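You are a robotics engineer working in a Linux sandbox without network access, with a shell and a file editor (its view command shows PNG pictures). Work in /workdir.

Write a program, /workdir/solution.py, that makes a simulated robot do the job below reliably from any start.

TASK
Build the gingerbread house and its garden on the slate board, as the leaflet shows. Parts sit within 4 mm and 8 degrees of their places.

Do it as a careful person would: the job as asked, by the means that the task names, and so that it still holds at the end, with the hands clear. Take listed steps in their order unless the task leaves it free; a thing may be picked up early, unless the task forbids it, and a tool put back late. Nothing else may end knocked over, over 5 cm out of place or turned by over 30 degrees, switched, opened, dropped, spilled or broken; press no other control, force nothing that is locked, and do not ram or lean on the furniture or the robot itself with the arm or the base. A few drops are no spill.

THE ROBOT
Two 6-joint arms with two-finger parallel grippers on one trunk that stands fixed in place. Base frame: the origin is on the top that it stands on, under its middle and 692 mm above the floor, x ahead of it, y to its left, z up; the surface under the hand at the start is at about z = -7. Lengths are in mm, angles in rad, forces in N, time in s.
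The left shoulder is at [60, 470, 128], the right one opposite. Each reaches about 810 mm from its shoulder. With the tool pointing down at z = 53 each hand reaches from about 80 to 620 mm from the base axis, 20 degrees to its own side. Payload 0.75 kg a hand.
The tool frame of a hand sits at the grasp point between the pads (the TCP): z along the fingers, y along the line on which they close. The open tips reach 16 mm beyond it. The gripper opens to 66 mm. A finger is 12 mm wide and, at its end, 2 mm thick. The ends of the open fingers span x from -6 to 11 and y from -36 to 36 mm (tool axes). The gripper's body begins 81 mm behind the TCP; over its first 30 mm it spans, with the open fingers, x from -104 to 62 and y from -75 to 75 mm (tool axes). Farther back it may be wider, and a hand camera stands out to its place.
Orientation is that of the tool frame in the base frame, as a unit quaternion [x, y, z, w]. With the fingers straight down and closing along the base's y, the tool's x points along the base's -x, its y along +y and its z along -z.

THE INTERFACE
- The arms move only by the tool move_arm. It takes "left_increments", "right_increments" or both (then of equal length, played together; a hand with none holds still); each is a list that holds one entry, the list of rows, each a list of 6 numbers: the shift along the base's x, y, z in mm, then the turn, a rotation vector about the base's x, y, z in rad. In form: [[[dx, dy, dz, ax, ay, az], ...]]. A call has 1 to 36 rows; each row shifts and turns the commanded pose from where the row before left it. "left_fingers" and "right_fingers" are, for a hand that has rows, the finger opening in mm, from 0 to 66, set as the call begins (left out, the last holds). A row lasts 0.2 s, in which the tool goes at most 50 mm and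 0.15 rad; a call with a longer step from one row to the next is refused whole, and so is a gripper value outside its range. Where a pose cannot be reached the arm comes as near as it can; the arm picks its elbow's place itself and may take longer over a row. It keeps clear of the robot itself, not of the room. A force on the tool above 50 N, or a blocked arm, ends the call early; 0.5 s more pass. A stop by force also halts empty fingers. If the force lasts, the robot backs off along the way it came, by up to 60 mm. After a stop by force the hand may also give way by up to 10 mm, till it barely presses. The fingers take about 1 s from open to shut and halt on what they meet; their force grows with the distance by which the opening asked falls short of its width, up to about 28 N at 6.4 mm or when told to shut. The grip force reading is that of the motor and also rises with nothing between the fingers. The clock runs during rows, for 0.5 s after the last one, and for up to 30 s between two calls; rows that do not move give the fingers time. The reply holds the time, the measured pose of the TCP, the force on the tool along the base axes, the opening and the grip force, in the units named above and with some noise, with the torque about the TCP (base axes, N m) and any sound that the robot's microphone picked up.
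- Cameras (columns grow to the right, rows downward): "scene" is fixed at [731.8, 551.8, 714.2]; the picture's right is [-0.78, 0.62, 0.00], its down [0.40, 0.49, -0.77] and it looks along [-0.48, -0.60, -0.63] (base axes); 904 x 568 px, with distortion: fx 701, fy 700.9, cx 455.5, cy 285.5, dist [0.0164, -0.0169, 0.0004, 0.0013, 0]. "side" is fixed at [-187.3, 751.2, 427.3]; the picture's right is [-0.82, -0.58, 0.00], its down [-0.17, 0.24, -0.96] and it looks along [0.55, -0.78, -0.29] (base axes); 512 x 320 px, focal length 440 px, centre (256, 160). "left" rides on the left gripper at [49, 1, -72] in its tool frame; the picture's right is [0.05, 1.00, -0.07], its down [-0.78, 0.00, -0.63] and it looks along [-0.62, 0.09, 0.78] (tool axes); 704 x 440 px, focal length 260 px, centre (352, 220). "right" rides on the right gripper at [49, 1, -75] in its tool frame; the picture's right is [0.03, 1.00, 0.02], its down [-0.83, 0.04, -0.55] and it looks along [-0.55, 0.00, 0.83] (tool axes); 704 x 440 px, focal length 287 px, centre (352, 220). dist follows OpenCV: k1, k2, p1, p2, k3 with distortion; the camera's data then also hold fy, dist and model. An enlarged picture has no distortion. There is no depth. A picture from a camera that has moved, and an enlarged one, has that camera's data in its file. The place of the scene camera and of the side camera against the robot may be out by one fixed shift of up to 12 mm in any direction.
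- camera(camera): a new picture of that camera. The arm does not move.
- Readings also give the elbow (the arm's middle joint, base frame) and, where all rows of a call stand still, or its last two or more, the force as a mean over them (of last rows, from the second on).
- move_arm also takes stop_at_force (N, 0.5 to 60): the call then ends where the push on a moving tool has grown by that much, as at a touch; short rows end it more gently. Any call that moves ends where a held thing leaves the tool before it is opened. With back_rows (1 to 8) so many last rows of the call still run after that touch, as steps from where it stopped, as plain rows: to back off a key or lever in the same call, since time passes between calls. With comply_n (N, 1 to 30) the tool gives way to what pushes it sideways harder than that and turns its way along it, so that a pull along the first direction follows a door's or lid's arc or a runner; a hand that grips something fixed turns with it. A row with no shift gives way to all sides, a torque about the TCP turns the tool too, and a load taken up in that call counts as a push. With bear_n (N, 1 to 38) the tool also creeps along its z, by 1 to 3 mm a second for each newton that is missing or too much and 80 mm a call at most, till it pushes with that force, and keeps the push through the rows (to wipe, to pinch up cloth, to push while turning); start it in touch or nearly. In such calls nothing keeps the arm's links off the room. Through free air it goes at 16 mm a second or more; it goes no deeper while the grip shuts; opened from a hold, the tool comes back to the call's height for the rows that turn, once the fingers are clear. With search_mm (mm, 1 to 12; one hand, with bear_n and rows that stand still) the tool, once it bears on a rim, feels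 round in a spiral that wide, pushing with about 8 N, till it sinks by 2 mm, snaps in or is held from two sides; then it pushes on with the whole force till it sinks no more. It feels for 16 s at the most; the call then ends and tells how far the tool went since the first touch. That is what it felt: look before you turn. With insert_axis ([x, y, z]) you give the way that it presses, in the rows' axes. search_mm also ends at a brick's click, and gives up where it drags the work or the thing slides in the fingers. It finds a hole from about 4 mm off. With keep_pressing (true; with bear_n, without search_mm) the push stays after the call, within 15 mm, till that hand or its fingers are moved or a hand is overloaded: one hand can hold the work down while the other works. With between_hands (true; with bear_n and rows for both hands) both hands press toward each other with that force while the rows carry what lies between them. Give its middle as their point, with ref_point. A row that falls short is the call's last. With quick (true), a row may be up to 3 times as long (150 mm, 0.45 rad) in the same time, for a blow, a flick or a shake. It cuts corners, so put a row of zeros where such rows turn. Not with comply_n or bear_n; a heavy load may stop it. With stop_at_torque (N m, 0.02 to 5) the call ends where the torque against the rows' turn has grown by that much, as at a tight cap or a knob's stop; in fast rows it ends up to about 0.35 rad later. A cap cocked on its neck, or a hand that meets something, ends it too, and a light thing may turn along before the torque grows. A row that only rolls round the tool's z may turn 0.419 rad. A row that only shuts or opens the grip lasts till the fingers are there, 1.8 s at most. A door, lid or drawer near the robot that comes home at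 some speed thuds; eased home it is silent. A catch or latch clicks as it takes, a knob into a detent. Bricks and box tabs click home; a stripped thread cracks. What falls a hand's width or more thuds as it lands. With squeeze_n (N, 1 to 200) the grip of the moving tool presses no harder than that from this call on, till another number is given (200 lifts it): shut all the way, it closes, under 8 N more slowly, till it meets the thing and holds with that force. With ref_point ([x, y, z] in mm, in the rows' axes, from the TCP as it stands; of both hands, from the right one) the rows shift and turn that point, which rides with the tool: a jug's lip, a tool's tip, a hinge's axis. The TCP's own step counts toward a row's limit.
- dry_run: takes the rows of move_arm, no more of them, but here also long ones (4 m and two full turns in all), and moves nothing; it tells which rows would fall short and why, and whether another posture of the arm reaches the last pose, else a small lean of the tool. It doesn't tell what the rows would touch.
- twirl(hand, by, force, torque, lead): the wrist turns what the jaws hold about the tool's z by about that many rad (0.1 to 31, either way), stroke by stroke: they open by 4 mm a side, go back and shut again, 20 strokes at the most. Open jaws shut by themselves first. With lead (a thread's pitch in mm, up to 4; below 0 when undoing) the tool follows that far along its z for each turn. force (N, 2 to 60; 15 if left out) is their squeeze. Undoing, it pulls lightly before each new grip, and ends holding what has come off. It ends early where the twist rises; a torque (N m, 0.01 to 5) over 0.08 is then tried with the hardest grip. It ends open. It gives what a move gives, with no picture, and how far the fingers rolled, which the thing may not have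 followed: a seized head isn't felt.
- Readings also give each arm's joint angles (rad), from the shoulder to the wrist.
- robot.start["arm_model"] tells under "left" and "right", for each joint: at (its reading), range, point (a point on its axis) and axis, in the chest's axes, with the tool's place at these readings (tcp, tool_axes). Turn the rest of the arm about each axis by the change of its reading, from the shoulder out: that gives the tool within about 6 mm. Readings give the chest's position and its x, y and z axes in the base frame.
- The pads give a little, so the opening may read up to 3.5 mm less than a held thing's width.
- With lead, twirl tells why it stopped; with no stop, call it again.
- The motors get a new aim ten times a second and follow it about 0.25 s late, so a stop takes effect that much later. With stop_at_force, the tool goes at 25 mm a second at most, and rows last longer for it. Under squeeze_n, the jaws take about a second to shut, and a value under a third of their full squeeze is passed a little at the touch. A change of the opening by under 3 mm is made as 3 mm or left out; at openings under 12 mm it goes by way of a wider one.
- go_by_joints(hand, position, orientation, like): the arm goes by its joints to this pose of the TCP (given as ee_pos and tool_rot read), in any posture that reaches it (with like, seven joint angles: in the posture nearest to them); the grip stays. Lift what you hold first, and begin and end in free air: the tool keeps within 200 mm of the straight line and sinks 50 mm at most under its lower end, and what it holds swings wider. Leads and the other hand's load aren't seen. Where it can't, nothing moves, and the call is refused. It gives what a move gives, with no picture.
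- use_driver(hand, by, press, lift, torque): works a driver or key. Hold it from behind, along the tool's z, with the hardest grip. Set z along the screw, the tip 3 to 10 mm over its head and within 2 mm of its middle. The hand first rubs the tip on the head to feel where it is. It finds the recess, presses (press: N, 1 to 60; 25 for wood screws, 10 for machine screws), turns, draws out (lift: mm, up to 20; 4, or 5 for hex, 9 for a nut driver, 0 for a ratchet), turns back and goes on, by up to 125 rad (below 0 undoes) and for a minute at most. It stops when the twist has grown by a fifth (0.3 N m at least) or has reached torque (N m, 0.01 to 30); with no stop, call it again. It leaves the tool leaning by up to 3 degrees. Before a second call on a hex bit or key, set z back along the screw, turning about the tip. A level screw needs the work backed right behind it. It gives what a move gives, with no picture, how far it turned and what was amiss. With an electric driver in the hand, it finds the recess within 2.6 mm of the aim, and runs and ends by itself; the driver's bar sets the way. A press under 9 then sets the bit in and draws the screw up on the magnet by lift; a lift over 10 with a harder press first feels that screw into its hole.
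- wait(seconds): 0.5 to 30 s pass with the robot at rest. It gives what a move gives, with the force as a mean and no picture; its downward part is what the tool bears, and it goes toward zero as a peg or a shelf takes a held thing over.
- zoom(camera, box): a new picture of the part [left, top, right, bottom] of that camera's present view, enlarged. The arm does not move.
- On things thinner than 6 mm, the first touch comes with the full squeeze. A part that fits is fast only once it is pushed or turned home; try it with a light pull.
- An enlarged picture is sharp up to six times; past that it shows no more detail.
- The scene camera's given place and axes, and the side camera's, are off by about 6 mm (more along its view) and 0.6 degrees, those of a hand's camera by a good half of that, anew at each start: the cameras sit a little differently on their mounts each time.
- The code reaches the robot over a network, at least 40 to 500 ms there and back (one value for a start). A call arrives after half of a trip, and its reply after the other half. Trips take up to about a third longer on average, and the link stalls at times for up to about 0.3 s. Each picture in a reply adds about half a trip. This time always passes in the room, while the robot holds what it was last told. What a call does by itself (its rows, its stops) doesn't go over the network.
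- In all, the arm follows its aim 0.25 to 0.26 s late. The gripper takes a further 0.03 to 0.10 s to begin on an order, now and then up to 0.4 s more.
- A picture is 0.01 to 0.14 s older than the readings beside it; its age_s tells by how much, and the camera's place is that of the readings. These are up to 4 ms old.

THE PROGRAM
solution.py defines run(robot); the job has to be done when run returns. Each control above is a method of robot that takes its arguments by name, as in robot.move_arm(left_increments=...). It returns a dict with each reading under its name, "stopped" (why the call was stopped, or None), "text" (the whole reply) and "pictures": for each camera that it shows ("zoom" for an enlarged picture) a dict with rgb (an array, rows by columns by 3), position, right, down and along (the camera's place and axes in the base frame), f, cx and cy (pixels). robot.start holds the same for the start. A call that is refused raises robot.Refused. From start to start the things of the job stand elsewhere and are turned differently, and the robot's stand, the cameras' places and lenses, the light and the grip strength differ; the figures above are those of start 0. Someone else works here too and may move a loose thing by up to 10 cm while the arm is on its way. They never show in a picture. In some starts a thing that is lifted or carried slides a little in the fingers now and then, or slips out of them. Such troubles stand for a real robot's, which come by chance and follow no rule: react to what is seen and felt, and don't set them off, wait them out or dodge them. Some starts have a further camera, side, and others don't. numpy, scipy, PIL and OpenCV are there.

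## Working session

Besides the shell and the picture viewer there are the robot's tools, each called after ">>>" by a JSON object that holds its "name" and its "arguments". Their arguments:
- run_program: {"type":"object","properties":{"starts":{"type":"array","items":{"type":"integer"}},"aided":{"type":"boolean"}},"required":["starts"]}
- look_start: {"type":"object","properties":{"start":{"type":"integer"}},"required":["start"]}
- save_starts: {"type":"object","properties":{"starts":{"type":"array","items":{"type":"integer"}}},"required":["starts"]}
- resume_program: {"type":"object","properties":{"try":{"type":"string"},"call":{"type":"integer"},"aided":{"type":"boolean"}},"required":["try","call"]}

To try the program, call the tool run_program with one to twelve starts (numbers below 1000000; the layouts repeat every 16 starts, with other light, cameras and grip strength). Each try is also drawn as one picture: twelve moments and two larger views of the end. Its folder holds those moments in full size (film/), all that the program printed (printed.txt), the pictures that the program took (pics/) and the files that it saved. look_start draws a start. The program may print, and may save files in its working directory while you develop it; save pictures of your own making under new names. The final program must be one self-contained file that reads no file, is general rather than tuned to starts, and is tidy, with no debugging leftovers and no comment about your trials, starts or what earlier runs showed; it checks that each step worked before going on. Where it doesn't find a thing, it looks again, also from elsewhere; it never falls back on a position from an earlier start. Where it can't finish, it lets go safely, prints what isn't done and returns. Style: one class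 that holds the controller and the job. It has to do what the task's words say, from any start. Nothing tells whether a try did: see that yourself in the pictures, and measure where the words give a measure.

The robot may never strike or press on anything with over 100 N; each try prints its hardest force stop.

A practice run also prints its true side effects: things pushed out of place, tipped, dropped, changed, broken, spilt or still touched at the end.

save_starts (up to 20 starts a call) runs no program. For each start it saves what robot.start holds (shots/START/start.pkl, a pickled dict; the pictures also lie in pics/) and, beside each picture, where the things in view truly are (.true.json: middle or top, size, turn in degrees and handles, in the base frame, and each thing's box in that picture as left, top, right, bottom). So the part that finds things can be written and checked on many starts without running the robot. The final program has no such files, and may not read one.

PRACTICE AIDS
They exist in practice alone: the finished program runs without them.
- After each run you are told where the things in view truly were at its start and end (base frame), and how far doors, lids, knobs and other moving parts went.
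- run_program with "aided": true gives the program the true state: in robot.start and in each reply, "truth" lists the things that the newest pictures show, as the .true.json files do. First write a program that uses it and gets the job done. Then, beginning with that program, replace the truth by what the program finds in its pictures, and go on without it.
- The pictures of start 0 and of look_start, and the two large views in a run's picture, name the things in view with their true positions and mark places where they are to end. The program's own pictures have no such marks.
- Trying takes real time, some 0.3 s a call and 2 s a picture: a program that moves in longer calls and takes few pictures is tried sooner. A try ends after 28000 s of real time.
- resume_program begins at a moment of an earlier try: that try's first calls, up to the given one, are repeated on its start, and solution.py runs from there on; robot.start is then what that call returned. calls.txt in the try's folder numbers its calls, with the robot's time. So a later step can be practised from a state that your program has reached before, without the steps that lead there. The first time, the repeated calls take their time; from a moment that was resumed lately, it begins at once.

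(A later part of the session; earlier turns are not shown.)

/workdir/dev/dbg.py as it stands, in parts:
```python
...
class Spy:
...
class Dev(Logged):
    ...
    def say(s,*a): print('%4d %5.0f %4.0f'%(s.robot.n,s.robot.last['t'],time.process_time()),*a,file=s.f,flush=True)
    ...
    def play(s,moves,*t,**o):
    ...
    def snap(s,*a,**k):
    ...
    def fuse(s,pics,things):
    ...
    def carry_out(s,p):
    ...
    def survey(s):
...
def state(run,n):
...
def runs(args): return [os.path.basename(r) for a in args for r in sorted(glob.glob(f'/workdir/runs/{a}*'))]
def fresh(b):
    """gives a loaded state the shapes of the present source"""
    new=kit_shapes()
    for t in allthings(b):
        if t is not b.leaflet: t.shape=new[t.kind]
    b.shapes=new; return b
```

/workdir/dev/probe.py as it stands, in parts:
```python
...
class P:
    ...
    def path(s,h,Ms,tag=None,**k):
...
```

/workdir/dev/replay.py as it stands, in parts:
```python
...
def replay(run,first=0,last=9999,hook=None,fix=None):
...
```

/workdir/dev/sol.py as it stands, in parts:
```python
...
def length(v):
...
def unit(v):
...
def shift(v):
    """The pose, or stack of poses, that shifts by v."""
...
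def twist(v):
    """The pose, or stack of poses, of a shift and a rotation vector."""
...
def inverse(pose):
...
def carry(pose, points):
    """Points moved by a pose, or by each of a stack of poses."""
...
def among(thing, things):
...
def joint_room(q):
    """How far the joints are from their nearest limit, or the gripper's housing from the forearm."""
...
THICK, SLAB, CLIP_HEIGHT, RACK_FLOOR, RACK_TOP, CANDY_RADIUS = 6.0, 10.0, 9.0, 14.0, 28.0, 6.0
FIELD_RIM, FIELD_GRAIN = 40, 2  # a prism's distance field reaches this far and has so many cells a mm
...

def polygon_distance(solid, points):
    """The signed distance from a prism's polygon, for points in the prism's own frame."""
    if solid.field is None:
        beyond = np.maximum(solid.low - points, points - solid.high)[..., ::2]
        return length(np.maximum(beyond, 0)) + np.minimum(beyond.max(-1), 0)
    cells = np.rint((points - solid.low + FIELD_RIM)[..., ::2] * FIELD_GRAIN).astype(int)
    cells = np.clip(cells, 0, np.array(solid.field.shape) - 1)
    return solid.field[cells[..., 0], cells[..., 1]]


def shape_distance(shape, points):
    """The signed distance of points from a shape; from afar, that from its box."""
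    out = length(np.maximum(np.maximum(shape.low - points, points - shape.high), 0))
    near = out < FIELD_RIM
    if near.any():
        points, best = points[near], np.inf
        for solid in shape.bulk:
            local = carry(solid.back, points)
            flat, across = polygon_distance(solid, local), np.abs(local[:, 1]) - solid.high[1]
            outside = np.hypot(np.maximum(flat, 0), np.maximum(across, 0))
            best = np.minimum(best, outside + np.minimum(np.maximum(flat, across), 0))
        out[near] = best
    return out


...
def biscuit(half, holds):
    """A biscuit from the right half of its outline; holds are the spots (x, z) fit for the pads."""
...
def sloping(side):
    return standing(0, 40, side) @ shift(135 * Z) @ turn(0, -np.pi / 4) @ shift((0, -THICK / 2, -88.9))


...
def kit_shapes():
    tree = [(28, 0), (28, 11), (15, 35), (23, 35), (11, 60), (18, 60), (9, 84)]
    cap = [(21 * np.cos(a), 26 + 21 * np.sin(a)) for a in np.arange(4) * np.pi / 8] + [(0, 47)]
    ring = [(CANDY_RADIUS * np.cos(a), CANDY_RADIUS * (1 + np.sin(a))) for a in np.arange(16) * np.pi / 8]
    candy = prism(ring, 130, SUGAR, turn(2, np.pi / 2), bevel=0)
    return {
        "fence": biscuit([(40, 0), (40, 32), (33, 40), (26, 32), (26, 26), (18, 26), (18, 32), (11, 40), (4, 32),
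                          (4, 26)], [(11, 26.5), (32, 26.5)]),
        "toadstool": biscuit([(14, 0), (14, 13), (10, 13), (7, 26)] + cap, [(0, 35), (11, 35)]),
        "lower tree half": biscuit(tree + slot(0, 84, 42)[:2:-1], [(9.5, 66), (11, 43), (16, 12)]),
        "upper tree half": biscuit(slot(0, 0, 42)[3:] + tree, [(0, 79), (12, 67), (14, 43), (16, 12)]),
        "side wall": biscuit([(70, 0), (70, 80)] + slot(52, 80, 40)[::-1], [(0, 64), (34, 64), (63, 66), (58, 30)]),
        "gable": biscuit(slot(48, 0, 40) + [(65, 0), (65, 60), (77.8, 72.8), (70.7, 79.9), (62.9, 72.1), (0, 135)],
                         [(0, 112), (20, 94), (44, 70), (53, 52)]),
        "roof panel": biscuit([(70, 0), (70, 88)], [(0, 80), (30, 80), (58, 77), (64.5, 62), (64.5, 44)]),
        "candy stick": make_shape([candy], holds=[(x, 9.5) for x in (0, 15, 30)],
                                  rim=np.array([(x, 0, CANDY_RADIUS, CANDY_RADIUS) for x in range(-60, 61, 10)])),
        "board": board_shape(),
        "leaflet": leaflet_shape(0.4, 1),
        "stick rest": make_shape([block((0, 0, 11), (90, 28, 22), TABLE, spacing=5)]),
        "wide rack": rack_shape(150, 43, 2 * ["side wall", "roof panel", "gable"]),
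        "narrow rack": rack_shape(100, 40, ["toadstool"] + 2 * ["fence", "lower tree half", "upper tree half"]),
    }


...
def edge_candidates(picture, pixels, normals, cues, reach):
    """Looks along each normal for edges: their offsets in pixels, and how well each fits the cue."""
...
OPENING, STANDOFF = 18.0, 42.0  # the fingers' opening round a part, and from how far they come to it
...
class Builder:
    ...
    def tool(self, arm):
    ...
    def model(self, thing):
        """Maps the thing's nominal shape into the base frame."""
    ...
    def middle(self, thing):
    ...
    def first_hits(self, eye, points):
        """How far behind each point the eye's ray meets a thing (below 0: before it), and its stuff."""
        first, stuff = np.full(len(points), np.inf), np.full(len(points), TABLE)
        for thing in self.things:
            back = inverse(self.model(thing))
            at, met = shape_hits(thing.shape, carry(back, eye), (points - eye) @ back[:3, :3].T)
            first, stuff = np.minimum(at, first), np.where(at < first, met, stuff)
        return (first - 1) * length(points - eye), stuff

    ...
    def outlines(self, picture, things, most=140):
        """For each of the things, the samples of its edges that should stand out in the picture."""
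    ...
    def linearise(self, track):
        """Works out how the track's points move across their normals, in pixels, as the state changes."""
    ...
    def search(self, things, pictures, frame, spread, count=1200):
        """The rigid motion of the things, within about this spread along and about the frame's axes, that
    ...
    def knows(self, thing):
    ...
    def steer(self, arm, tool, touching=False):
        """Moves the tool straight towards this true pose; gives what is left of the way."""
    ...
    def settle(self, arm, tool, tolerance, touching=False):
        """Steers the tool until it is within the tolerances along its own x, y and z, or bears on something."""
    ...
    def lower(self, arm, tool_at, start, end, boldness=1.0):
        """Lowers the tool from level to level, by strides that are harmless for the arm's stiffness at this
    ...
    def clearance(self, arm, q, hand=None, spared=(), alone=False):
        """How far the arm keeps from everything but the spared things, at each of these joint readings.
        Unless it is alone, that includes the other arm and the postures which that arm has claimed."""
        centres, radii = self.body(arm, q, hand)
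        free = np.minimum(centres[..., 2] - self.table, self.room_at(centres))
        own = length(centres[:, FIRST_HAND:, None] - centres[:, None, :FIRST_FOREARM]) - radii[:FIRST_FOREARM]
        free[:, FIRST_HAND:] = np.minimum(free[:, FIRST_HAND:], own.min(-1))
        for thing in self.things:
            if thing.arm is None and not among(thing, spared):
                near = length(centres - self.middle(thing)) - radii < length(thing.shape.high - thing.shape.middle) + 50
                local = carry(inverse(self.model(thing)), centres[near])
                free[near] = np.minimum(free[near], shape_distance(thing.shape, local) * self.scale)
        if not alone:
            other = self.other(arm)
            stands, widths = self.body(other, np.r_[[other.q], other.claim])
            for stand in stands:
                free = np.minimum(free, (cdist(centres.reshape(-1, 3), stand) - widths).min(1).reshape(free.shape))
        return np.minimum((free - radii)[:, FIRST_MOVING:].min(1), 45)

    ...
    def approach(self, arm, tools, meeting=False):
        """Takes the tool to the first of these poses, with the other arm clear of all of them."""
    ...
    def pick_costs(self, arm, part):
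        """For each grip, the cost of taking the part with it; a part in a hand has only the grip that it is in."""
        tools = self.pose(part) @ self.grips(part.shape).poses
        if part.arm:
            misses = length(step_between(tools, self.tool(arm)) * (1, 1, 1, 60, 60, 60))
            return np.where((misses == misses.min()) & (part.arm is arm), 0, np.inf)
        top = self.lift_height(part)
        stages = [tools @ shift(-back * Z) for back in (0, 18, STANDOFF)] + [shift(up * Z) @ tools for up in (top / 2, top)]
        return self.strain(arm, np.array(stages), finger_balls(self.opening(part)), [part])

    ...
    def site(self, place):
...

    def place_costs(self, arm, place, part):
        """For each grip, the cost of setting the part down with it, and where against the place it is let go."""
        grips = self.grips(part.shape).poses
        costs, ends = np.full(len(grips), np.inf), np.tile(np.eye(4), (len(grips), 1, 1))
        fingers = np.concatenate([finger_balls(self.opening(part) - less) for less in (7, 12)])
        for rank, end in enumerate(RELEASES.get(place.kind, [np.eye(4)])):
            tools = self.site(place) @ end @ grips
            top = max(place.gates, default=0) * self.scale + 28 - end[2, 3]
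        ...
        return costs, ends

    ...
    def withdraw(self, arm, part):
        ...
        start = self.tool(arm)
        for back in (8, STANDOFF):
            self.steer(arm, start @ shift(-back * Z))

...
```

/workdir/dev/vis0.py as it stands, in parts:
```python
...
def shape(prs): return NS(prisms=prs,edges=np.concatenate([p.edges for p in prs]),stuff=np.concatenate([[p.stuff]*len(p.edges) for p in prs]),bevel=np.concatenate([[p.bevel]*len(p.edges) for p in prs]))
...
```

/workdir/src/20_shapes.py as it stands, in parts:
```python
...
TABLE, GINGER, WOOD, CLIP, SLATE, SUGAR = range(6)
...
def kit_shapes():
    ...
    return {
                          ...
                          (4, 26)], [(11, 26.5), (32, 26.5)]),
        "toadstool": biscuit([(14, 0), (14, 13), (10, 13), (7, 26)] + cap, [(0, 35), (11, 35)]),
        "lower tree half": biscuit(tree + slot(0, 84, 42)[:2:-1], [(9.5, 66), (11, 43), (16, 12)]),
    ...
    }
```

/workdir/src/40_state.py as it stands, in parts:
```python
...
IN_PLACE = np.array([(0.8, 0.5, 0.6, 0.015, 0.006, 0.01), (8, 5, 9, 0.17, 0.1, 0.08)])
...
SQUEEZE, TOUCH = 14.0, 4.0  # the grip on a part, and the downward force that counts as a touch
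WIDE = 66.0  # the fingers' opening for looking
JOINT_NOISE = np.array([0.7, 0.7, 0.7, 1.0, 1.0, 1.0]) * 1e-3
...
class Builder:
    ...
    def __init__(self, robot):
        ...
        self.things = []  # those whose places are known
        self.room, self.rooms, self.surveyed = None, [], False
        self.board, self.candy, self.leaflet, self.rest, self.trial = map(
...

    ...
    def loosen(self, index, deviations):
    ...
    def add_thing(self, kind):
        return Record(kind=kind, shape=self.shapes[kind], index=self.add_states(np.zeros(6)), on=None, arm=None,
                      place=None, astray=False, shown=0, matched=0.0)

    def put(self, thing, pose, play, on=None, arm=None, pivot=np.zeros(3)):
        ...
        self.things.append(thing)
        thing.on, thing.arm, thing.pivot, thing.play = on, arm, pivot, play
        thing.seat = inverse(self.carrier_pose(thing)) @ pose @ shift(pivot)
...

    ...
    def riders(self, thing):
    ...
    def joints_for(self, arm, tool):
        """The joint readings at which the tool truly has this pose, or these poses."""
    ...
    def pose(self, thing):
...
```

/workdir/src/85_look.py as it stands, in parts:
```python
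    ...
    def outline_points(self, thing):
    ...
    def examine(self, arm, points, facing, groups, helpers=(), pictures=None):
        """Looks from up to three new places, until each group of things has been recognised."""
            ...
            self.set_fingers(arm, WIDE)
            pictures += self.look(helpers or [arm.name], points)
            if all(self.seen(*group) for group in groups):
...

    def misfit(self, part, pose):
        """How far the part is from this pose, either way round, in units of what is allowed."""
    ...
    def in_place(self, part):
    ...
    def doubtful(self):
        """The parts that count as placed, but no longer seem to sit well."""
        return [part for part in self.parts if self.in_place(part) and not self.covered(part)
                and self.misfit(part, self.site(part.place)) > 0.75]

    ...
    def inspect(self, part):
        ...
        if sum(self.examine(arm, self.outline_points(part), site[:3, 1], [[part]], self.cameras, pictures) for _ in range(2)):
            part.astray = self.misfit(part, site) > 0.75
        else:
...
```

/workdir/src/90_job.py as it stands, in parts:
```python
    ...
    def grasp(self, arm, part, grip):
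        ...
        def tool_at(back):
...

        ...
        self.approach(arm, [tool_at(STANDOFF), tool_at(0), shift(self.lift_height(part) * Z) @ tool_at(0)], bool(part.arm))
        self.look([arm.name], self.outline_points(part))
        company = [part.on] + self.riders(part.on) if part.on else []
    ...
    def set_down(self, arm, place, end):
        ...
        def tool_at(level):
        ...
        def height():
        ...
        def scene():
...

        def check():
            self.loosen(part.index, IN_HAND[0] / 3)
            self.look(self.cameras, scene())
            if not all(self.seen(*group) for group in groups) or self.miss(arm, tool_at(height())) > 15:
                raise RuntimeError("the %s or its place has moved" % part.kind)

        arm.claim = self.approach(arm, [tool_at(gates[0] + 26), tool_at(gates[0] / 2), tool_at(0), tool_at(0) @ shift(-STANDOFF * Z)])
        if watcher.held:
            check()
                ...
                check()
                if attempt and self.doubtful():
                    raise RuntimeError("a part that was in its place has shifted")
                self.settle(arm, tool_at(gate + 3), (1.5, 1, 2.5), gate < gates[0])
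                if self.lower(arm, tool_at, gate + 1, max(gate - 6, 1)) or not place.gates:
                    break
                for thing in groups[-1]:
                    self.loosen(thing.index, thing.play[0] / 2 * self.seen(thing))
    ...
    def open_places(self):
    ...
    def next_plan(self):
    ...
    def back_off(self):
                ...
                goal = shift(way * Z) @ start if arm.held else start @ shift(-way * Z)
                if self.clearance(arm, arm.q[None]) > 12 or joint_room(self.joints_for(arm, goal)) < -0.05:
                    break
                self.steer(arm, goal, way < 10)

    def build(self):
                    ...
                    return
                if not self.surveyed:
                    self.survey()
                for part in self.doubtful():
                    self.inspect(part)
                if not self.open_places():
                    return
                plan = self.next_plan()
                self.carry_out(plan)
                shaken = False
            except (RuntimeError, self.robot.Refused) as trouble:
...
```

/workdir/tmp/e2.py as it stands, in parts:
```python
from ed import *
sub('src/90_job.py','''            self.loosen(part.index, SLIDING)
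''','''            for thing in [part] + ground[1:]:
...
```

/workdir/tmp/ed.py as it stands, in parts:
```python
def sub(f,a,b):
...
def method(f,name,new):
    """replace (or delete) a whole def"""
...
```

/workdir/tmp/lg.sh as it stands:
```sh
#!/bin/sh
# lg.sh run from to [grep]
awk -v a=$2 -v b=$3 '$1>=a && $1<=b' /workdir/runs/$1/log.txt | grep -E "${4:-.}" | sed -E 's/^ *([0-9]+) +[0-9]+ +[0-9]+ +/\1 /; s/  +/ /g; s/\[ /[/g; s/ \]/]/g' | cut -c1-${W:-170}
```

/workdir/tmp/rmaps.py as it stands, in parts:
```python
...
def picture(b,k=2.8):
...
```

```bash
cd /workdir && grep -h SURVEY runs/020_start{128,130,133}/log.txt | cut -c1-150; tmp/lg.sh 020_start133 0 140 'PLAN|fuse' | cut -c1-140 | head -12; cat tmp/ed.py; sed -n 1,200p dev/fake.py
```

```text
  38    70   24 SURVEY leaflet 40.6 [24.4 93. ] rest True candy [ 179.8 -187.5    8. ] {'scene': np.True_, 'side': np.True_}
 841  1021  130 SURVEY leaflet 44.8 [29. 94.] rest True candy [131.4 -53.5  -2.7] {'scene': np.True_, 'side': np.True_}
 870  1076  145 SURVEY leaflet 42.1 [31.3 94. ] rest True candy [131.3 -50.8  -2.7] {'scene': np.True_, 'side': np.True_}
  38    65   23 SURVEY leaflet 14.0 [ 28.6 104.1] rest True candy [  54.4 -283.    -1.5] {'scene': np.True_, 'side': np.True_}
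 884   992  120 SURVEY leaflet 17.6 [ 29.3 109.6] rest True candy [  53.1 -283.3   -2.8] {'scene': np.True_, 'side': np.True_}
  40    63   24 SURVEY leaflet 21.8 [ 28.5 101.4] rest True candy [ 133.  -270.1    0.8] {'scene': np.True_, 'side': np.True_}
1176  1088  169 SURVEY leaflet 26.4 [ 27.7 102.8] rest True candy [ 136.4 -181.     2.8] {'scene': np.True_, 'side': np.True_}
1205  1137  185 SURVEY leaflet 26.2 [ 28.  103.5] rest True candy [ 137.  -181.1    2.8] {'scene': np.True_, 'side': np.True_}
29 fuse sc90 | bo:379/1.00/0.2 wi:70/0.31/0.1 na:278/0.72/0.1 ga:136/0.99/0.3 ga:124/0.95/0.4 ro:171/0.94/0.5 ro:184/0.97/1.0 si:195/0.97/0.
30 fuse si84 | bo:271/0.99/0.5 wi:152/0.34/0.4 na:268/0.59/0.4 ga:163/0.85/0.5 ga:128/0.90/0.5 ro:153/0.92/0.5 ro:141/0.96/0.5 si:65/0.98/0.
32 fuse le96 | wi:26/0.88/0.6 bo:92/1.00/0.4
34 fuse le88 | wi:43/0.67/0.1 bo:172/0.94/0.0
36 fuse ri88 | na:206/0.88/0.5 bo:51/0.92/0.3
38 fuse ri94 | na:246/0.94/0.3 bo:42/1.00/0.1
40 fuse ri93 | na:249/0.94/0.1
40 PLAN toadstool -> toads 0.4 room 0 r11,35/20 end 0 0
42 fuse ri84 | na:83/0.99/0.1 lo:54/0.89/0.1 to:81/0.65/0.1 fe:109/0.86/0.1
45 fuse ri82 | na:52/0.92/0.1 lo:60/0.77/0.2 to:39/0.67/0.3 fe:49/0.94/0.1
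58 fuse sc99 ri94 le92 si91 | to*:197/0.84/1.3 bo:482/0.98/0.3
65 fuse sc93 ri91 le37 si90 | to*:218/0.68/0.6 bo:407/0.81/0.0
def sub(f,a,b):
    f='/workdir/'+f; s=open(f).read(); assert s.count(a)>=1,(f,a[:80]); open(f,'w').write(s.replace(a,b,1))
def method(f,name,new):
    """replace (or delete) a whole def"""
    import re
    f='/workdir/'+f; s=open(f).read(); m=re.search(r'^( *)def '+name+r'\(',s,re.M); assert m,name
    ind=len(m.group(1)); e=re.compile(r'\n+ {0,%d}[^ \n]'%ind).search(s,m.end()); end=e.start() if e else len(s.rstrip('\n'))
    open(f,'w').write(s[:m.start()]+new.strip('\n')+s[end:] if new else s[:m.start()].rstrip('\n')+s[end:])
"""kinematic stand-in for the robot, drawn from a saved state: tests control flow offline.  usage: fake.py run [n_state] [hook]"""
import sys; sys.path[:0]=['/workdir/dev','/workdir/tmp']
from dbg import *
import dbg
COL={TABLE:(200,195,185),GINGER:(160,88,25),WOOD:(195,145,85),CLIP:(225,222,215),SLATE:(40,40,42),SUGAR:(235,228,220)}
def faces(shape):
    if not hasattr(shape,'faces'):
        shape.faces=[]
        for s in shape.solids:
            F=inverse(s.back)
            if s.field is None: P=np.array([(s.low[0],s.low[2]),(s.high[0],s.low[2]),(s.high[0],s.high[2]),(s.low[0],s.high[2])])
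            else:
                E=s.edges@s.back[:3,:3].T; E[:,0]+=s.back[:3,3]; E=E[E[:,3,1]<-.9]; L=E[np.r_[True,length(np.diff(E[:,1],axis=0))>1e-6]]
                P=np.array([np.linalg.solve([a[2,::2],c[2,::2]],[a[2]@a[0],c[2]@c[0]]) for a,c in zip(np.roll(L,1,0),L) if abs(np.cross(a[2],c[2])[1])>1e-6])
            A,B=(np.insert(P,1,y,axis=1) for y in (s.low[1],s.high[1]))
            fs=[(A,-Y),(B,Y)]+[(np.array([A[i-1],A[i],B[i],B[i-1]]),np.cross(Y,unit(A[i]-A[i-1]))) for i in range(len(A))]
            shape.faces+=[(carry(F,v),F[:3,:3]@n,s.stuff) for v,n in fs]
    return shape.faces
class Fake:
    class Refused(Exception): pass
    def __init__(s,W,hook=None):
        s.W=W; s.t=0; s.n=0; s.hook=hook; s.rng=np.random.default_rng(1); s.stop=None; os.makedirs('pics',exist_ok=True); s.calls=open('calls.txt','w')
        for t in W.things:
            if t.kind in('board','wide rack','narrow rack'): W.state[t.index[2:5]]=0
        for a in W.arms:
            a.cmd=shift((340,190*a.side,260))@turn(1,np.pi); a.q=solve_joints(inverse(a.shoulder)@a.cmd); a.gap=66.; s.follow(a); W.state[a.index[24:]]=0
        s.start=s.reply(); s.start['pictures']={}
        for k,c in W.cameras.items():
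            p=W.as_read(c.arm,c.arm.q)@c.mount if c.arm else W.lens_pose(c)@twist((4,-5,6,.008,-.009,.005))
            s.start['pictures'][k]=dict(rgb=np.zeros((c.size[1],c.size[0],3)),f=c.f,cx=c.centre[0],cy=c.centre[1],position=p[:3,3],right=p[:3,0],down=p[:3,1],along=p[:3,2])
    def follow(s,a):
        c=solve_joints(inverse(a.shoulder)@a.cmd); c=c+SAG*joint_loads(c); k=joint_slack(c); a.q=np.clip(a.q,c-k,c+k); a.eff=c-a.q
    def reply(s):
        r=dict(t=s.t,stopped=s.stop,text=s.stop or ''); s.stop=None
        for a in s.W.arms:
            F=link_frames(a.q); ax=F[range(6),:3,JOINT_AXES]; w=np.linalg.solve(np.c_[np.cross(ax,F[3,:3,3]-F[:,:3,3])/1000,ax],TARE*joint_loads(a.q)-a.eff*STIFFNESS)
            r.update({a.name+'_joint angles':np.insert(a.q*np.array([-a.side,1,1,-a.side,1,-a.side]),2,0),a.name+'_finger_gap':a.gap,a.name+'_ft_force':w[:3],a.name+'_wrist_torque':w[3:]})
        return r
    def drop(s,p):
        W=s.W; sites=[(pl.on,W.site(pl)) for pl in W.places if pl.kind==p.kind]+[(r,W.pose(r)@W.sized(shift((0,y,RACK_FLOOR)))) for r in W.racks for y in r.shape.slots]
        for on,site in sites:
            d=(inverse(site)@W.pose(p))[:3,3]
            if length(d[:2])<4 and d[2]<24: return W.put(p,site,IN_PLACE,on=on)
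        m=W.middle(p); x=W.pose(p)[:3,0]; print('fake: dropped',p.kind,m); z=W.table+SLAB*W.scale*(np.abs(carry(inverse(W.model(W.board)),m))[:2]<(150,125)).all()
        W.put(p,shift((m[0],m[1],z+p.shape.high[1]*W.scale))@turn(2,np.arctan2(x[1],x[0]))@turn(0,0 if p is W.candy else np.pi/2)@shift(-p.shape.middle*W.scale),LYING)
    def tick(s,name):
        s.n+=1; print(s.n,s.t,'s',name,file=s.calls,flush=True)
        if s.hook: s.hook(s)
    def move_arm(s,**k):
        W=s.W; s.tick('move_arm')
        for a in W.arms:
            rows=k.get(a.name+'_increments'); g=k.get(a.name+'_fingers')
            if rows is None: continue
            rows=np.array(rows[0]); assert np.isfinite(rows).all() and len(rows)<=36 and length(rows[:,:3]).max()<=50 and length(rows[:,3:]).max()<=.15
            if g is not None:
                a.gap=float(g)
                if g and a.held: s.drop(a.held)
                for p in W.parts if g==0 else ():
                    at=carry(inverse(W.model(p))@W.tool(a),PAD)
                    if abs(at[1])<8 and shape_distance(p.shape,at[None]*(1,0,1))<3: W.put(p,W.pose(p)@shift(Y*at[1]),IN_HAND,arm=a); a.gap=2*p.shape.high[1]*W.scale-.5
            for r in rows: a.cmd=shift(a.cmd[:3,3])@twist(r)@shift(-a.cmd[:3,3])@a.cmd; s.follow(a)
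            s.t+=.7+.2*len(rows)
            if s.stop: a.cmd=W.as_read(a,a.q); s.follow(a)
        return s.reply()
    def zoom(s,camera,box):
        W=s.W; s.tick('zoom'); c=W.cameras[camera]; k=c.size[0]/(box[2]-box[0]); f=c.f*k; ctr=(c.centre-box[:2])*k; pose=W.lens_pose(c); back=inverse(pose); w,h=c.size
        im=np.full((h,w,3),(190,180,172),np.float32); zb=np.full((h,w),1e9); xs,ys=(np.arange(w)+.5-ctr[0])/f,(np.arange(h)+.5-ctr[1])/f
        for t in W.things:
            M=back@W.model(t)
            for v,n,stuff in faces(t.shape):
                v=carry(M,v); n=unit(M[:3,:3]@n)
                if n@v[0]>=0 or v[:,2].max()<10: continue
                if v[:,2].min()<10: v=np.array([x for p,q in zip(v,np.roll(v,-1,0)) for x in [p]*int(p[2]>=10)+([p+(q-p)*(10-p[2])/(q[2]-p[2])] if (p[2]<10)!=(q[2]<10) else [])])
                px=v[:,:2]/v[:,2:]*f+ctr-.5; x0,y0=np.clip(px.min(0)-1,0,c.size).astype(int); x1,y1=np.clip(px.max(0)+2,0,c.size).astype(int)
                if x1<=x0 or y1<=y0: continue
                m=np.zeros(((y1-y0)*3,(x1-x0)*3),np.uint8); cv2.fillPoly(m,[np.round(((px-(x0,y0))*3+1)*16).astype(np.int32)],255,8,4); m=cv2.resize(m,(x1-x0,y1-y0),interpolation=cv2.INTER_AREA)
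                J,I=np.nonzero(m>150); J+=y0; I+=x0; R=np.c_[xs[I],ys[J],np.ones(len(I))]; z=n@v[0]/(R@n-1e-9); ok=z<zb[J,I]; J,I=J[ok],I[ok]; zb[J,I]=z[ok]
                col=np.tile(COL[WOOD if t is W.rest else stuff],(len(I),1))*(.72+.28*(pose[:3,:3]@n)@(.2,.1,1))
                if t is W.candy: col[(carry(inverse(M),R[ok]*z[ok,None])@(1,.8,0))%16<7]=(200,40,40)
                if t is W.leaflet:
                    L=carry(turn(0,t.fit[4])@inverse(back@W.pose(t)),R[ok]*z[ok,None])/t.fit[5]
                    for p in PRINTS: col[(np.abs(L-p)<(33,9,20)).all(1)]=(60,50,40)
                im[J,I]=col
        for a in W.arms:
            for x,y,z,r in np.c_[carry(back@W.tool(a),finger_balls(a.gap)[:,:3]),finger_balls(a.gap)[:,3]]:
                if z>3*r:
                    m=np.zeros((h,w),np.uint8); cv2.circle(m,(int(x/z*f+ctr[0]),int(y/z*f+ctr[1])),int(r/z*f),1,-1); J,I=np.nonzero(m); ok=zb[J,I]>z; im[J[ok],I[ok]]=30
        im=(cv2.GaussianBlur(im,(0,0),.7)+s.rng.normal(size=(h,w,1))).clip(0,255).astype(np.uint8); d=dict(f=f,cx=ctr[0],cy=ctr[1],position=[0]*3,right=[0]*3,down=[0]*3,along=[0]*3)
        import json; cv2.imwrite('pics/%03d_zoom.png'%s.n,im[:,:,::-1]); json.dump(d,open('pics/%03d_zoom.json'%s.n,'w'))
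        return dict(pictures=dict(zoom=dict(d,rgb=im)))
def play(world,name='fake',hook=None,most=4):
    d='/workdir/runs/f_'+name; os.system(f'rm -rf {d}; mkdir {d}'); os.chdir(d); F=Fake(world,hook); dbg.run(F,most=most); W=F.W
    print(name,'calls',F.n,'off:',[pl.kind for pl in W.places if min(W.misfit(p,W.site(pl)) for p in W.parts if p.kind==pl.kind)>1])
if __name__=='__main__': play(state(sys.argv[1],45),sys.argv[1][-3:])
```

```bash
cd /workdir && cat > tmp/e1.py <<'E'
from ed import *
method('src/20_shapes.py','polygon_distance','''
def polygon_distance(solid, points):
    """The signed distance from a prism's polygon, for points in the prism's own frame."""
    beyond = np.maximum(solid.low - points, points - solid.high)[..., ::2]
    if solid.field is None:
        return length(np.maximum(beyond, 0)) + np.minimum(beyond.max(-1), 0)
    cells = np.rint((points - solid.low + FIELD_RIM)[..., ::2] * FIELD_GRAIN).astype(int)
    cells = np.clip(cells, 0, np.array(solid.field.shape) - 1)
    mapped = solid.field[cells[..., 0], cells[..., 1]]
    return np.sign(mapped) * np.hypot(mapped, length(np.maximum(beyond - FIELD_RIM, 0)))
''')
sub('src/20_shapes.py','''def shape_distance(shape, points):
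    """The signed distance of points from a shape; from afar, that from its box."""''','''def shape_distance(shape, points, reach=FIELD_RIM):
    """The signed distance of points from a shape; beyond the reach, that from its box."""''')
sub('src/20_shapes.py','near = out < FIELD_RIM','near = out < reach')
sub('src/70_move.py','''                near = length(centres - self.middle(thing)) - radii < length(thing.shape.high - thing.shape.middle) + 50
                local = carry(inverse(self.model(thing)), centres[near])
                free[near] = np.minimum(free[near], shape_distance(thing.shape, local) * self.scale)''','''                near = length(centres - self.middle(thing)) < length(thing.shape.high - thing.shape.middle) + reach
                local = carry(inverse(self.model(thing)), centres[near])
                free[near] = np.minimum(free[near], shape_distance(thing.shape, local, reach[near]) * self.scale)''')
sub('src/70_move.py','''        for thing in self.things:
            if thing.arm is None and not among''','''        reach = np.broadcast_to(radii + 40, free.shape)
        for thing in self.things:
            if thing.arm is None and not among''')
sub('src/20_shapes.py','shift((0, -THICK / 2, -88.9))','shift((0, -3.8, -88.6))')
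sub('src/20_shapes.py',', (64.5, 62), (64.5, 44)]',', (64.5, 62)]')
sub('src/80_plan.py','''    def place_costs(''','''    def retreat(self, tool, back, place):
        """The tool's pose, or poses, drawn back so far from a part that was let go at this place. A roof panel
        rests on the lower finger, which therefore leaves up the slope so as not to drag it aside."""
        if place and place.kind == "roof panel":
            uphill = np.cross(self.site(place)[:3, 0], tool[..., :3, 1])
            return shift(back * uphill * np.sign(uphill[..., 2:])) @ tool
        return tool @ shift(-back * Z)

    def place_costs(''')
sub('src/80_plan.py','''            stages = [tools @ shift(-back * Z) for back in (0, 18, STANDOFF)] + [shift(up * Z) @ tools for up in (top / 2, top)]
            cost =''','''            stages = [self.retreat(tools, back, place) for back in (0, 18, STANDOFF)]
            stages += [shift(up * Z) @ tools for up in (top / 2, top)]
            cost =''')
sub('src/90_job.py','''        for back in (8, STANDOFF):
            self.steer(arm, start @ shift(-back * Z))''','''        for back in (8, STANDOFF):
            self.steer(arm, self.retreat(start, back, part.place))''')
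E
PYTHONPATH=tmp python3 tmp/e1.py && ./build.sh && python3 tmp/p5.py | grep -A2 start; cat dev/solution_dev.py; cat > tmp/t7.py <<'E'
import sys; sys.path[:0]=['/workdir/dev','/workdir/tmp']
from replay import *
import sol,dbg
cap=[(21*np.cos(a),26+21*np.sin(a)) for a in np.arange(4)*np.pi/8]+[(0,47)]
V=[(h,w,t) for h in (10,11,12,13) for w,t in ((10,7),(9,7),(10,8))]
S=[biscuit([(14,0),(14,h),(w,h),(t,26)]+cap,[]) for h,w,t in V]
def hook(b,e,P,r):
    t=[p for p in b.parts if p.kind=='toadstool'][0]
    if not t.arm: return
    keep=t.shape
    for i,t.shape in enumerate(S):
        for p in P:
            for k in b.outlines(p,[t]):
                b.linearise(k); w,f=edge_candidates(p,k.pixels,k.across,k.cues,3); z=t.shape.edges[k.samples,0,2]
                ok=(f*np.exp(-.5*(w/(1.0*np.hypot(.45,.15*k.grain))[:,None])**2)).sum(1)[(z>8)&(z<25.5)]; T[i]+=(ok.sum(),len(ok))
    t.shape=keep
print(V)
for run in runs(['020']):
    T=np.zeros((len(V),2)); b,_=replay(run,hook=hook,last=170); print(run,'%.2f'%b.scale,(100*T[:,0]/T[:,1]).astype(int))
E
python3 tmp/t7.py
```

```text
020_start131 -10,66/-30 from [ 0.83  0.05  1.93 -0.54  0.99  0.67] 0.6990000000000001 {'upper tree half': 17.6, 'self': 38.0} 
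 to [ 0.25  0.24  1.71  0.54  1.14 -1.64] 0.8877240869867897 {'lower tree half': 21.2, 'self': 38.0}
[2, 2, 2, 2]
--
020_start130 0,80/0f from [ 0.98 -0.06  2.23 -0.97  1.26  0.45] 0.589 {'gable': 25.4, 'self': 38.0} 
 to [ 0.22  0.21  1.62 -0.04  1.28  1.8 ] 0.8562449639617878 {'roof panel': 27.6, 'self': 38.0}
[1, 1, 1, 1]
import sys; sys.path.insert(0,'/workdir/dev')
import dbg
def run(robot): dbg.run(robot)
[(10, 10, 7), (10, 9, 7), (10, 10, 8), (11, 10, 7), (11, 9, 7), (11, 10, 8), (12, 10, 7), (12, 9, 7), (12, 10, 8), (13, 10, 7), (13, 9, 7), (13, 10, 8)]
020_start128 0.96 [29 21 29 44 29 40 39 27 31 35 26 27]
020_start130 0.98 [41 26 33 53 38 43 40 32 31 30 28 22]
020_start131 0.98 [45 19 32 52 28 34 37 21 19 24 24 14]
020_start133 0.97 [29 16 30 37 22 34 31 18 27 25 17 20]
020_start134 0.94 [40 26 39 45 32 42 35 27 32 30 26 27]
020_start135 0.95 [42 20 33 55 31 39 42 24 25 29 23 15]
020_start137 1.01 [38 22 32 41 23 30 37 20 22 28 18 14]
020_start138 1.04 [38 29 37 38 27 34 36 27 30 36 30 29]
```

```bash
cd /workdir && cat > tmp/e2.py <<'E'
from ed import *
sub('src/20_shapes.py','(14, 13), (10, 13)','(14, 11), (10, 11)')
method('src/85_look.py','look','''
    def look(self, names, points, subject=None):
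        """Fits the things about these points to new pictures. The subject, a held part or a thing on the table is
        searched for if it matches poorly; any other thing that does so is noted as missed."""
        pictures = [self.snap(name, points) for name in names if self.cameras[name].sound]
        pictures = [picture for picture in pictures if picture]
        things = [thing for thing in self.things if thing.shape.stuff.any()
                  and shape_distance(thing.shape, carry(inverse(self.model(thing)), points)).min() < 60]
        for thing in self.things:
            thing.shown = 0
        prior = self.state, self.covariance
        self.fuse(pictures, things)
        for thing in sorted(things, key=lambda thing: bool(thing.on)):
            if thing is subject or not thing.on:
                prior = self.follow_up(thing, things, pictures, prior)
        for thing in things:
            if thing.shown > 80:
                thing.missed = thing.matched < 0.3
        return pictures

    def follow_up(self, thing, things, pictures, prior):
        """Searches for a thing that seems to have been displaced, in those pictures that don't show it edge on,
        and keeps the find if the things then fit clearly better. Gives the prior for any further fit."""
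        group, frame, seat = [thing] + self.riders(thing), self.pose(thing) @ shift(thing.pivot), thing.seat
        shown, matches = sum(other.shown for other in group), self.matches(things)
        if shown - self.matches(group) < max(18, 0.3 * shown):
            return prior
        views = [picture for picture in pictures if thing.shape.stuff[0] != GINGER
                 or abs(unit(self.middle(thing) - picture.pose[:3, 3]) @ frame[:3, 1]) > 0.25]
        motion, score = self.search(group, views, frame, thing.play[1])
        if score < max(self.search(group, views, frame, np.zeros(6), 10)[1] + 0.12, 0.3):
            return prior
        before = self.state, self.covariance, [(other.shown, other.matched) for other in things]
        thing.seat = seat @ twist(self.state[thing.index]) @ inverse(frame) @ motion @ frame
        self.state, self.covariance = moved = prior[0].copy(), prior[1].copy()
        self.state[thing.index] = 0
        self.loosen(thing.index, thing.play[1] / 10)
        self.fuse(pictures, things)
        shown = sum(other.shown for other in group)
        if self.matches(things) - matches > max(18, 0.18 * shown) and self.matches(group) > 0.6 * shown:
            return moved
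        thing.seat, self.state, self.covariance = seat, *before[:2]
        for other, result in zip(things, before[2]):
            other.shown, other.matched = result
        return prior
''')
sub('src/85_look.py','pictures += self.look(helpers or [arm.name], points)','pictures += self.look(helpers or [arm.name], points, groups[0][0])')
sub('src/40_state.py','astray=False, shown=0','astray=False, shown=0')
sub('src/40_state.py','thing.on, thing.arm, thing.pivot, thing.play = on, arm, pivot, play','thing.on, thing.arm, thing.pivot, thing.play, thing.missed = on, arm, pivot, play, False')
sub('src/40_state.py','WIDE = 66.0','TOLERATED = 0.85  # the share of the allowed misfit beyond which a part is seated afresh\nWIDE = 66.0')
sub('src/85_look.py','''and self.misfit(part, self.site(part.place)) > 0.75]''','''and (part.missed or self.misfit(part, self.site(part.place)) > TOLERATED)]''')
sub('src/85_look.py','''            part.astray = self.misfit(part, site) > 0.75''','''            part.astray, part.missed = self.misfit(part, site) > TOLERATED, False''')
open('/workdir/src/85_look.py','a').write('''
    def review(self):
        """Looks over the whole board with each hand."""
        parts, pictures = self.riders(self.board), []
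        for part in parts:
            self.loosen(part.index, IN_PLACE[0])
        for arm, facing in zip(self.arms, self.pose(self.board)[:3, :2].T):
            self.examine(arm, np.array([self.middle(part) for part in parts]), facing, [[self.board] + parts],
                         self.cameras, pictures)
        self.reviewed = True
''')
sub('src/40_state.py','self.room, self.rooms, self.surveyed = None, [], False','self.room, self.rooms, self.surveyed, self.reviewed = None, [], False, False')
sub('src/90_job.py','self.look([arm.name], self.outline_points(part))','self.look([arm.name], self.outline_points(part), part)')
sub('src/90_job.py','''        self.look(self.cameras, scene())
        if self.in_place(part) and''','''        self.look(self.cameras, scene(), part)
        if self.in_place(part) and''')
sub('src/90_job.py','''                if attempt and self.doubtful():
                    raise RuntimeError("a part that was in its place has shifted")
                self.settle(arm, tool_at(gate + 3), (1.5, 1, 2.5), gate < gates[0])
                if self.lower(arm, tool_at, gate + 1, max(gate - 6, 1)) or not place.gates:
                    break
''','''                if (attempt or gate == gates[0]) and among(place, self.places) and self.doubtful():
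                    raise RuntimeError("a part that was in its place has shifted")
                self.settle(arm, tool_at(gate + 3), (1.5, 1, 2.5), gate < gates[0])
                if passes(gate) or not place.gates:
                    break
''')
sub('src/90_job.py','''        arm.claim = self.approach(arm, [tool_at(gates[0] + 26), tool_at(gates[0] / 2), tool_at(0), tool_at(0) @ shift(-STANDOFF * Z)])
''','''        def passes(gate):
            if not self.lower(arm, tool_at, gate + 1, max(gate - 6, 1)):
                return False
            if gate > gates[-1]:
                check()
            return height() < gate - 1.5

        stages = [tool_at(level) for level in (gates[0] + 26, gates[0] / 2, 0)]
        arm.claim = self.approach(arm, stages + [self.retreat(stages[-1], STANDOFF, place)])
''')
sub('src/90_job.py','''                if self.clearance(arm, arm.q[None]) > 12 or joint_room(self.joints_for(arm, goal)) < -0.05:
                    break''','''                q = self.joints_for(arm, goal)
                here, there = self.clearance(arm, np.array([arm.q, q]))
                if here > 12 or there < min(here, 0) - 4 or joint_room(q) < -0.05:
                    break''')
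sub('src/90_job.py','''                if not self.open_places():
                    return
                plan = self.next_plan()
                self.carry_out(plan)
                shaken = False''','''                if self.open_places():
                    self.reviewed, plan = False, self.next_plan()
                    self.carry_out(plan)
                elif self.reviewed:
                    return
                else:
                    self.review()
                shaken = False''')
sub('src/90_job.py','''                if not self.surveyed:
                    self.survey()''','''                if not self.surveyed or (self.knows(self.candy) and self.candy.missed and not self.candy.on):
                    self.survey()''')
E
PYTHONPATH=tmp python3 tmp/e2.py && ./build.sh && (time python3 dev/fake.py 020_start128) 2>&1 | tail; tmp/lg.sh f_128 0 9999 'PLAN|TOLD|INSP|JUMP' | tail -6
cat > dev/solution_resume.py <<'E'
import sys; sys.path.insert(0,'/workdir/dev')
import dbg
def run(robot): dbg.run(robot,cls=dbg.resumed)
E
cat >> dev/dbg.py <<'E'
def resumed(robot):
    """the state that was dumped at the call from which this run is resumed"""
    t=robot.start['t']; q=np.abs(np.delete(robot.start['left_joint angles'],2))
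    for r in sorted(glob.glob('/workdir/runs/0*/log.txt'))[::-1]:
        for n in {int(l.split()[0]) for l in open(r) if l[:4].strip().isdigit() and ('PLAN' in l or 'TOLD' in l) and abs(float(l.split()[1])-t)<15}:
            b=state(r.split('/')[-2],n)
            if np.abs(np.abs(b.arms[0].q)-q).max()<.004:
                fresh(b); b.__class__=Dev; b.robot=Spy(robot); b.f=open('log.txt','w'); b.ev=open('events.pkl','wb'); b.moves=[]; b.t0=time.time(); b.depth=0
                b.say('RESUMED',r,n); return b
E
sed -i 's/        if t is not b.leaflet: t.shape=new\[t.kind\]/        if t is not b.leaflet: t.shape=new[t.kind]\n        t.missed=getattr(t,"missed",False)/; s/    b.shapes=new; return b/    b.shapes=new; b.reviewed=getattr(b,"reviewed",False); return b/' dev/dbg.py; sed -n 684,689p runs/020_start128/calls.txt
```

```text
fake: dropped candy stick [ 381.5 -451.9   -1.1]
742 All parts are in their places.
real 133 cpu 131 open 0
128 calls 742 off: []

real	2m14.283s
user	2m9.256s
sys	0m2.271s
485 PLAN gable -> gable 0.2 room 0 l0,112/30f end 0 0
544 PLAN gable -> gable 0.4 room 0 l0,112/-40f end 0 0
603 PLAN roof panel -> roof 0.0 room 0 l0,80/0f end 1 1
644 PLAN roof panel -> roof 2.8 room 0 r-58,77/-50 end 1 14
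685 PLAN candy stick -> candy 3.1 room 0 r0,10/0 end 4 0
742 TOLD All parts are in their places.
684 834.9 s move_arm
685 835.2 s zoom
686 835.5 s zoom
687 835.9 s zoom
688 836.2 s zoom
689 841.4 s move_arm
```

```bash
cd /workdir
df -h . | tail -1; du -sh runs; cp dev/solution_dev.py solution.py; ls dev/SMOKE 2>&1
```

```text
/dev/vda        252G   27G   55G  34% /
25G	runs
ls: cannot access 'dev/SMOKE': No such file or directory
```

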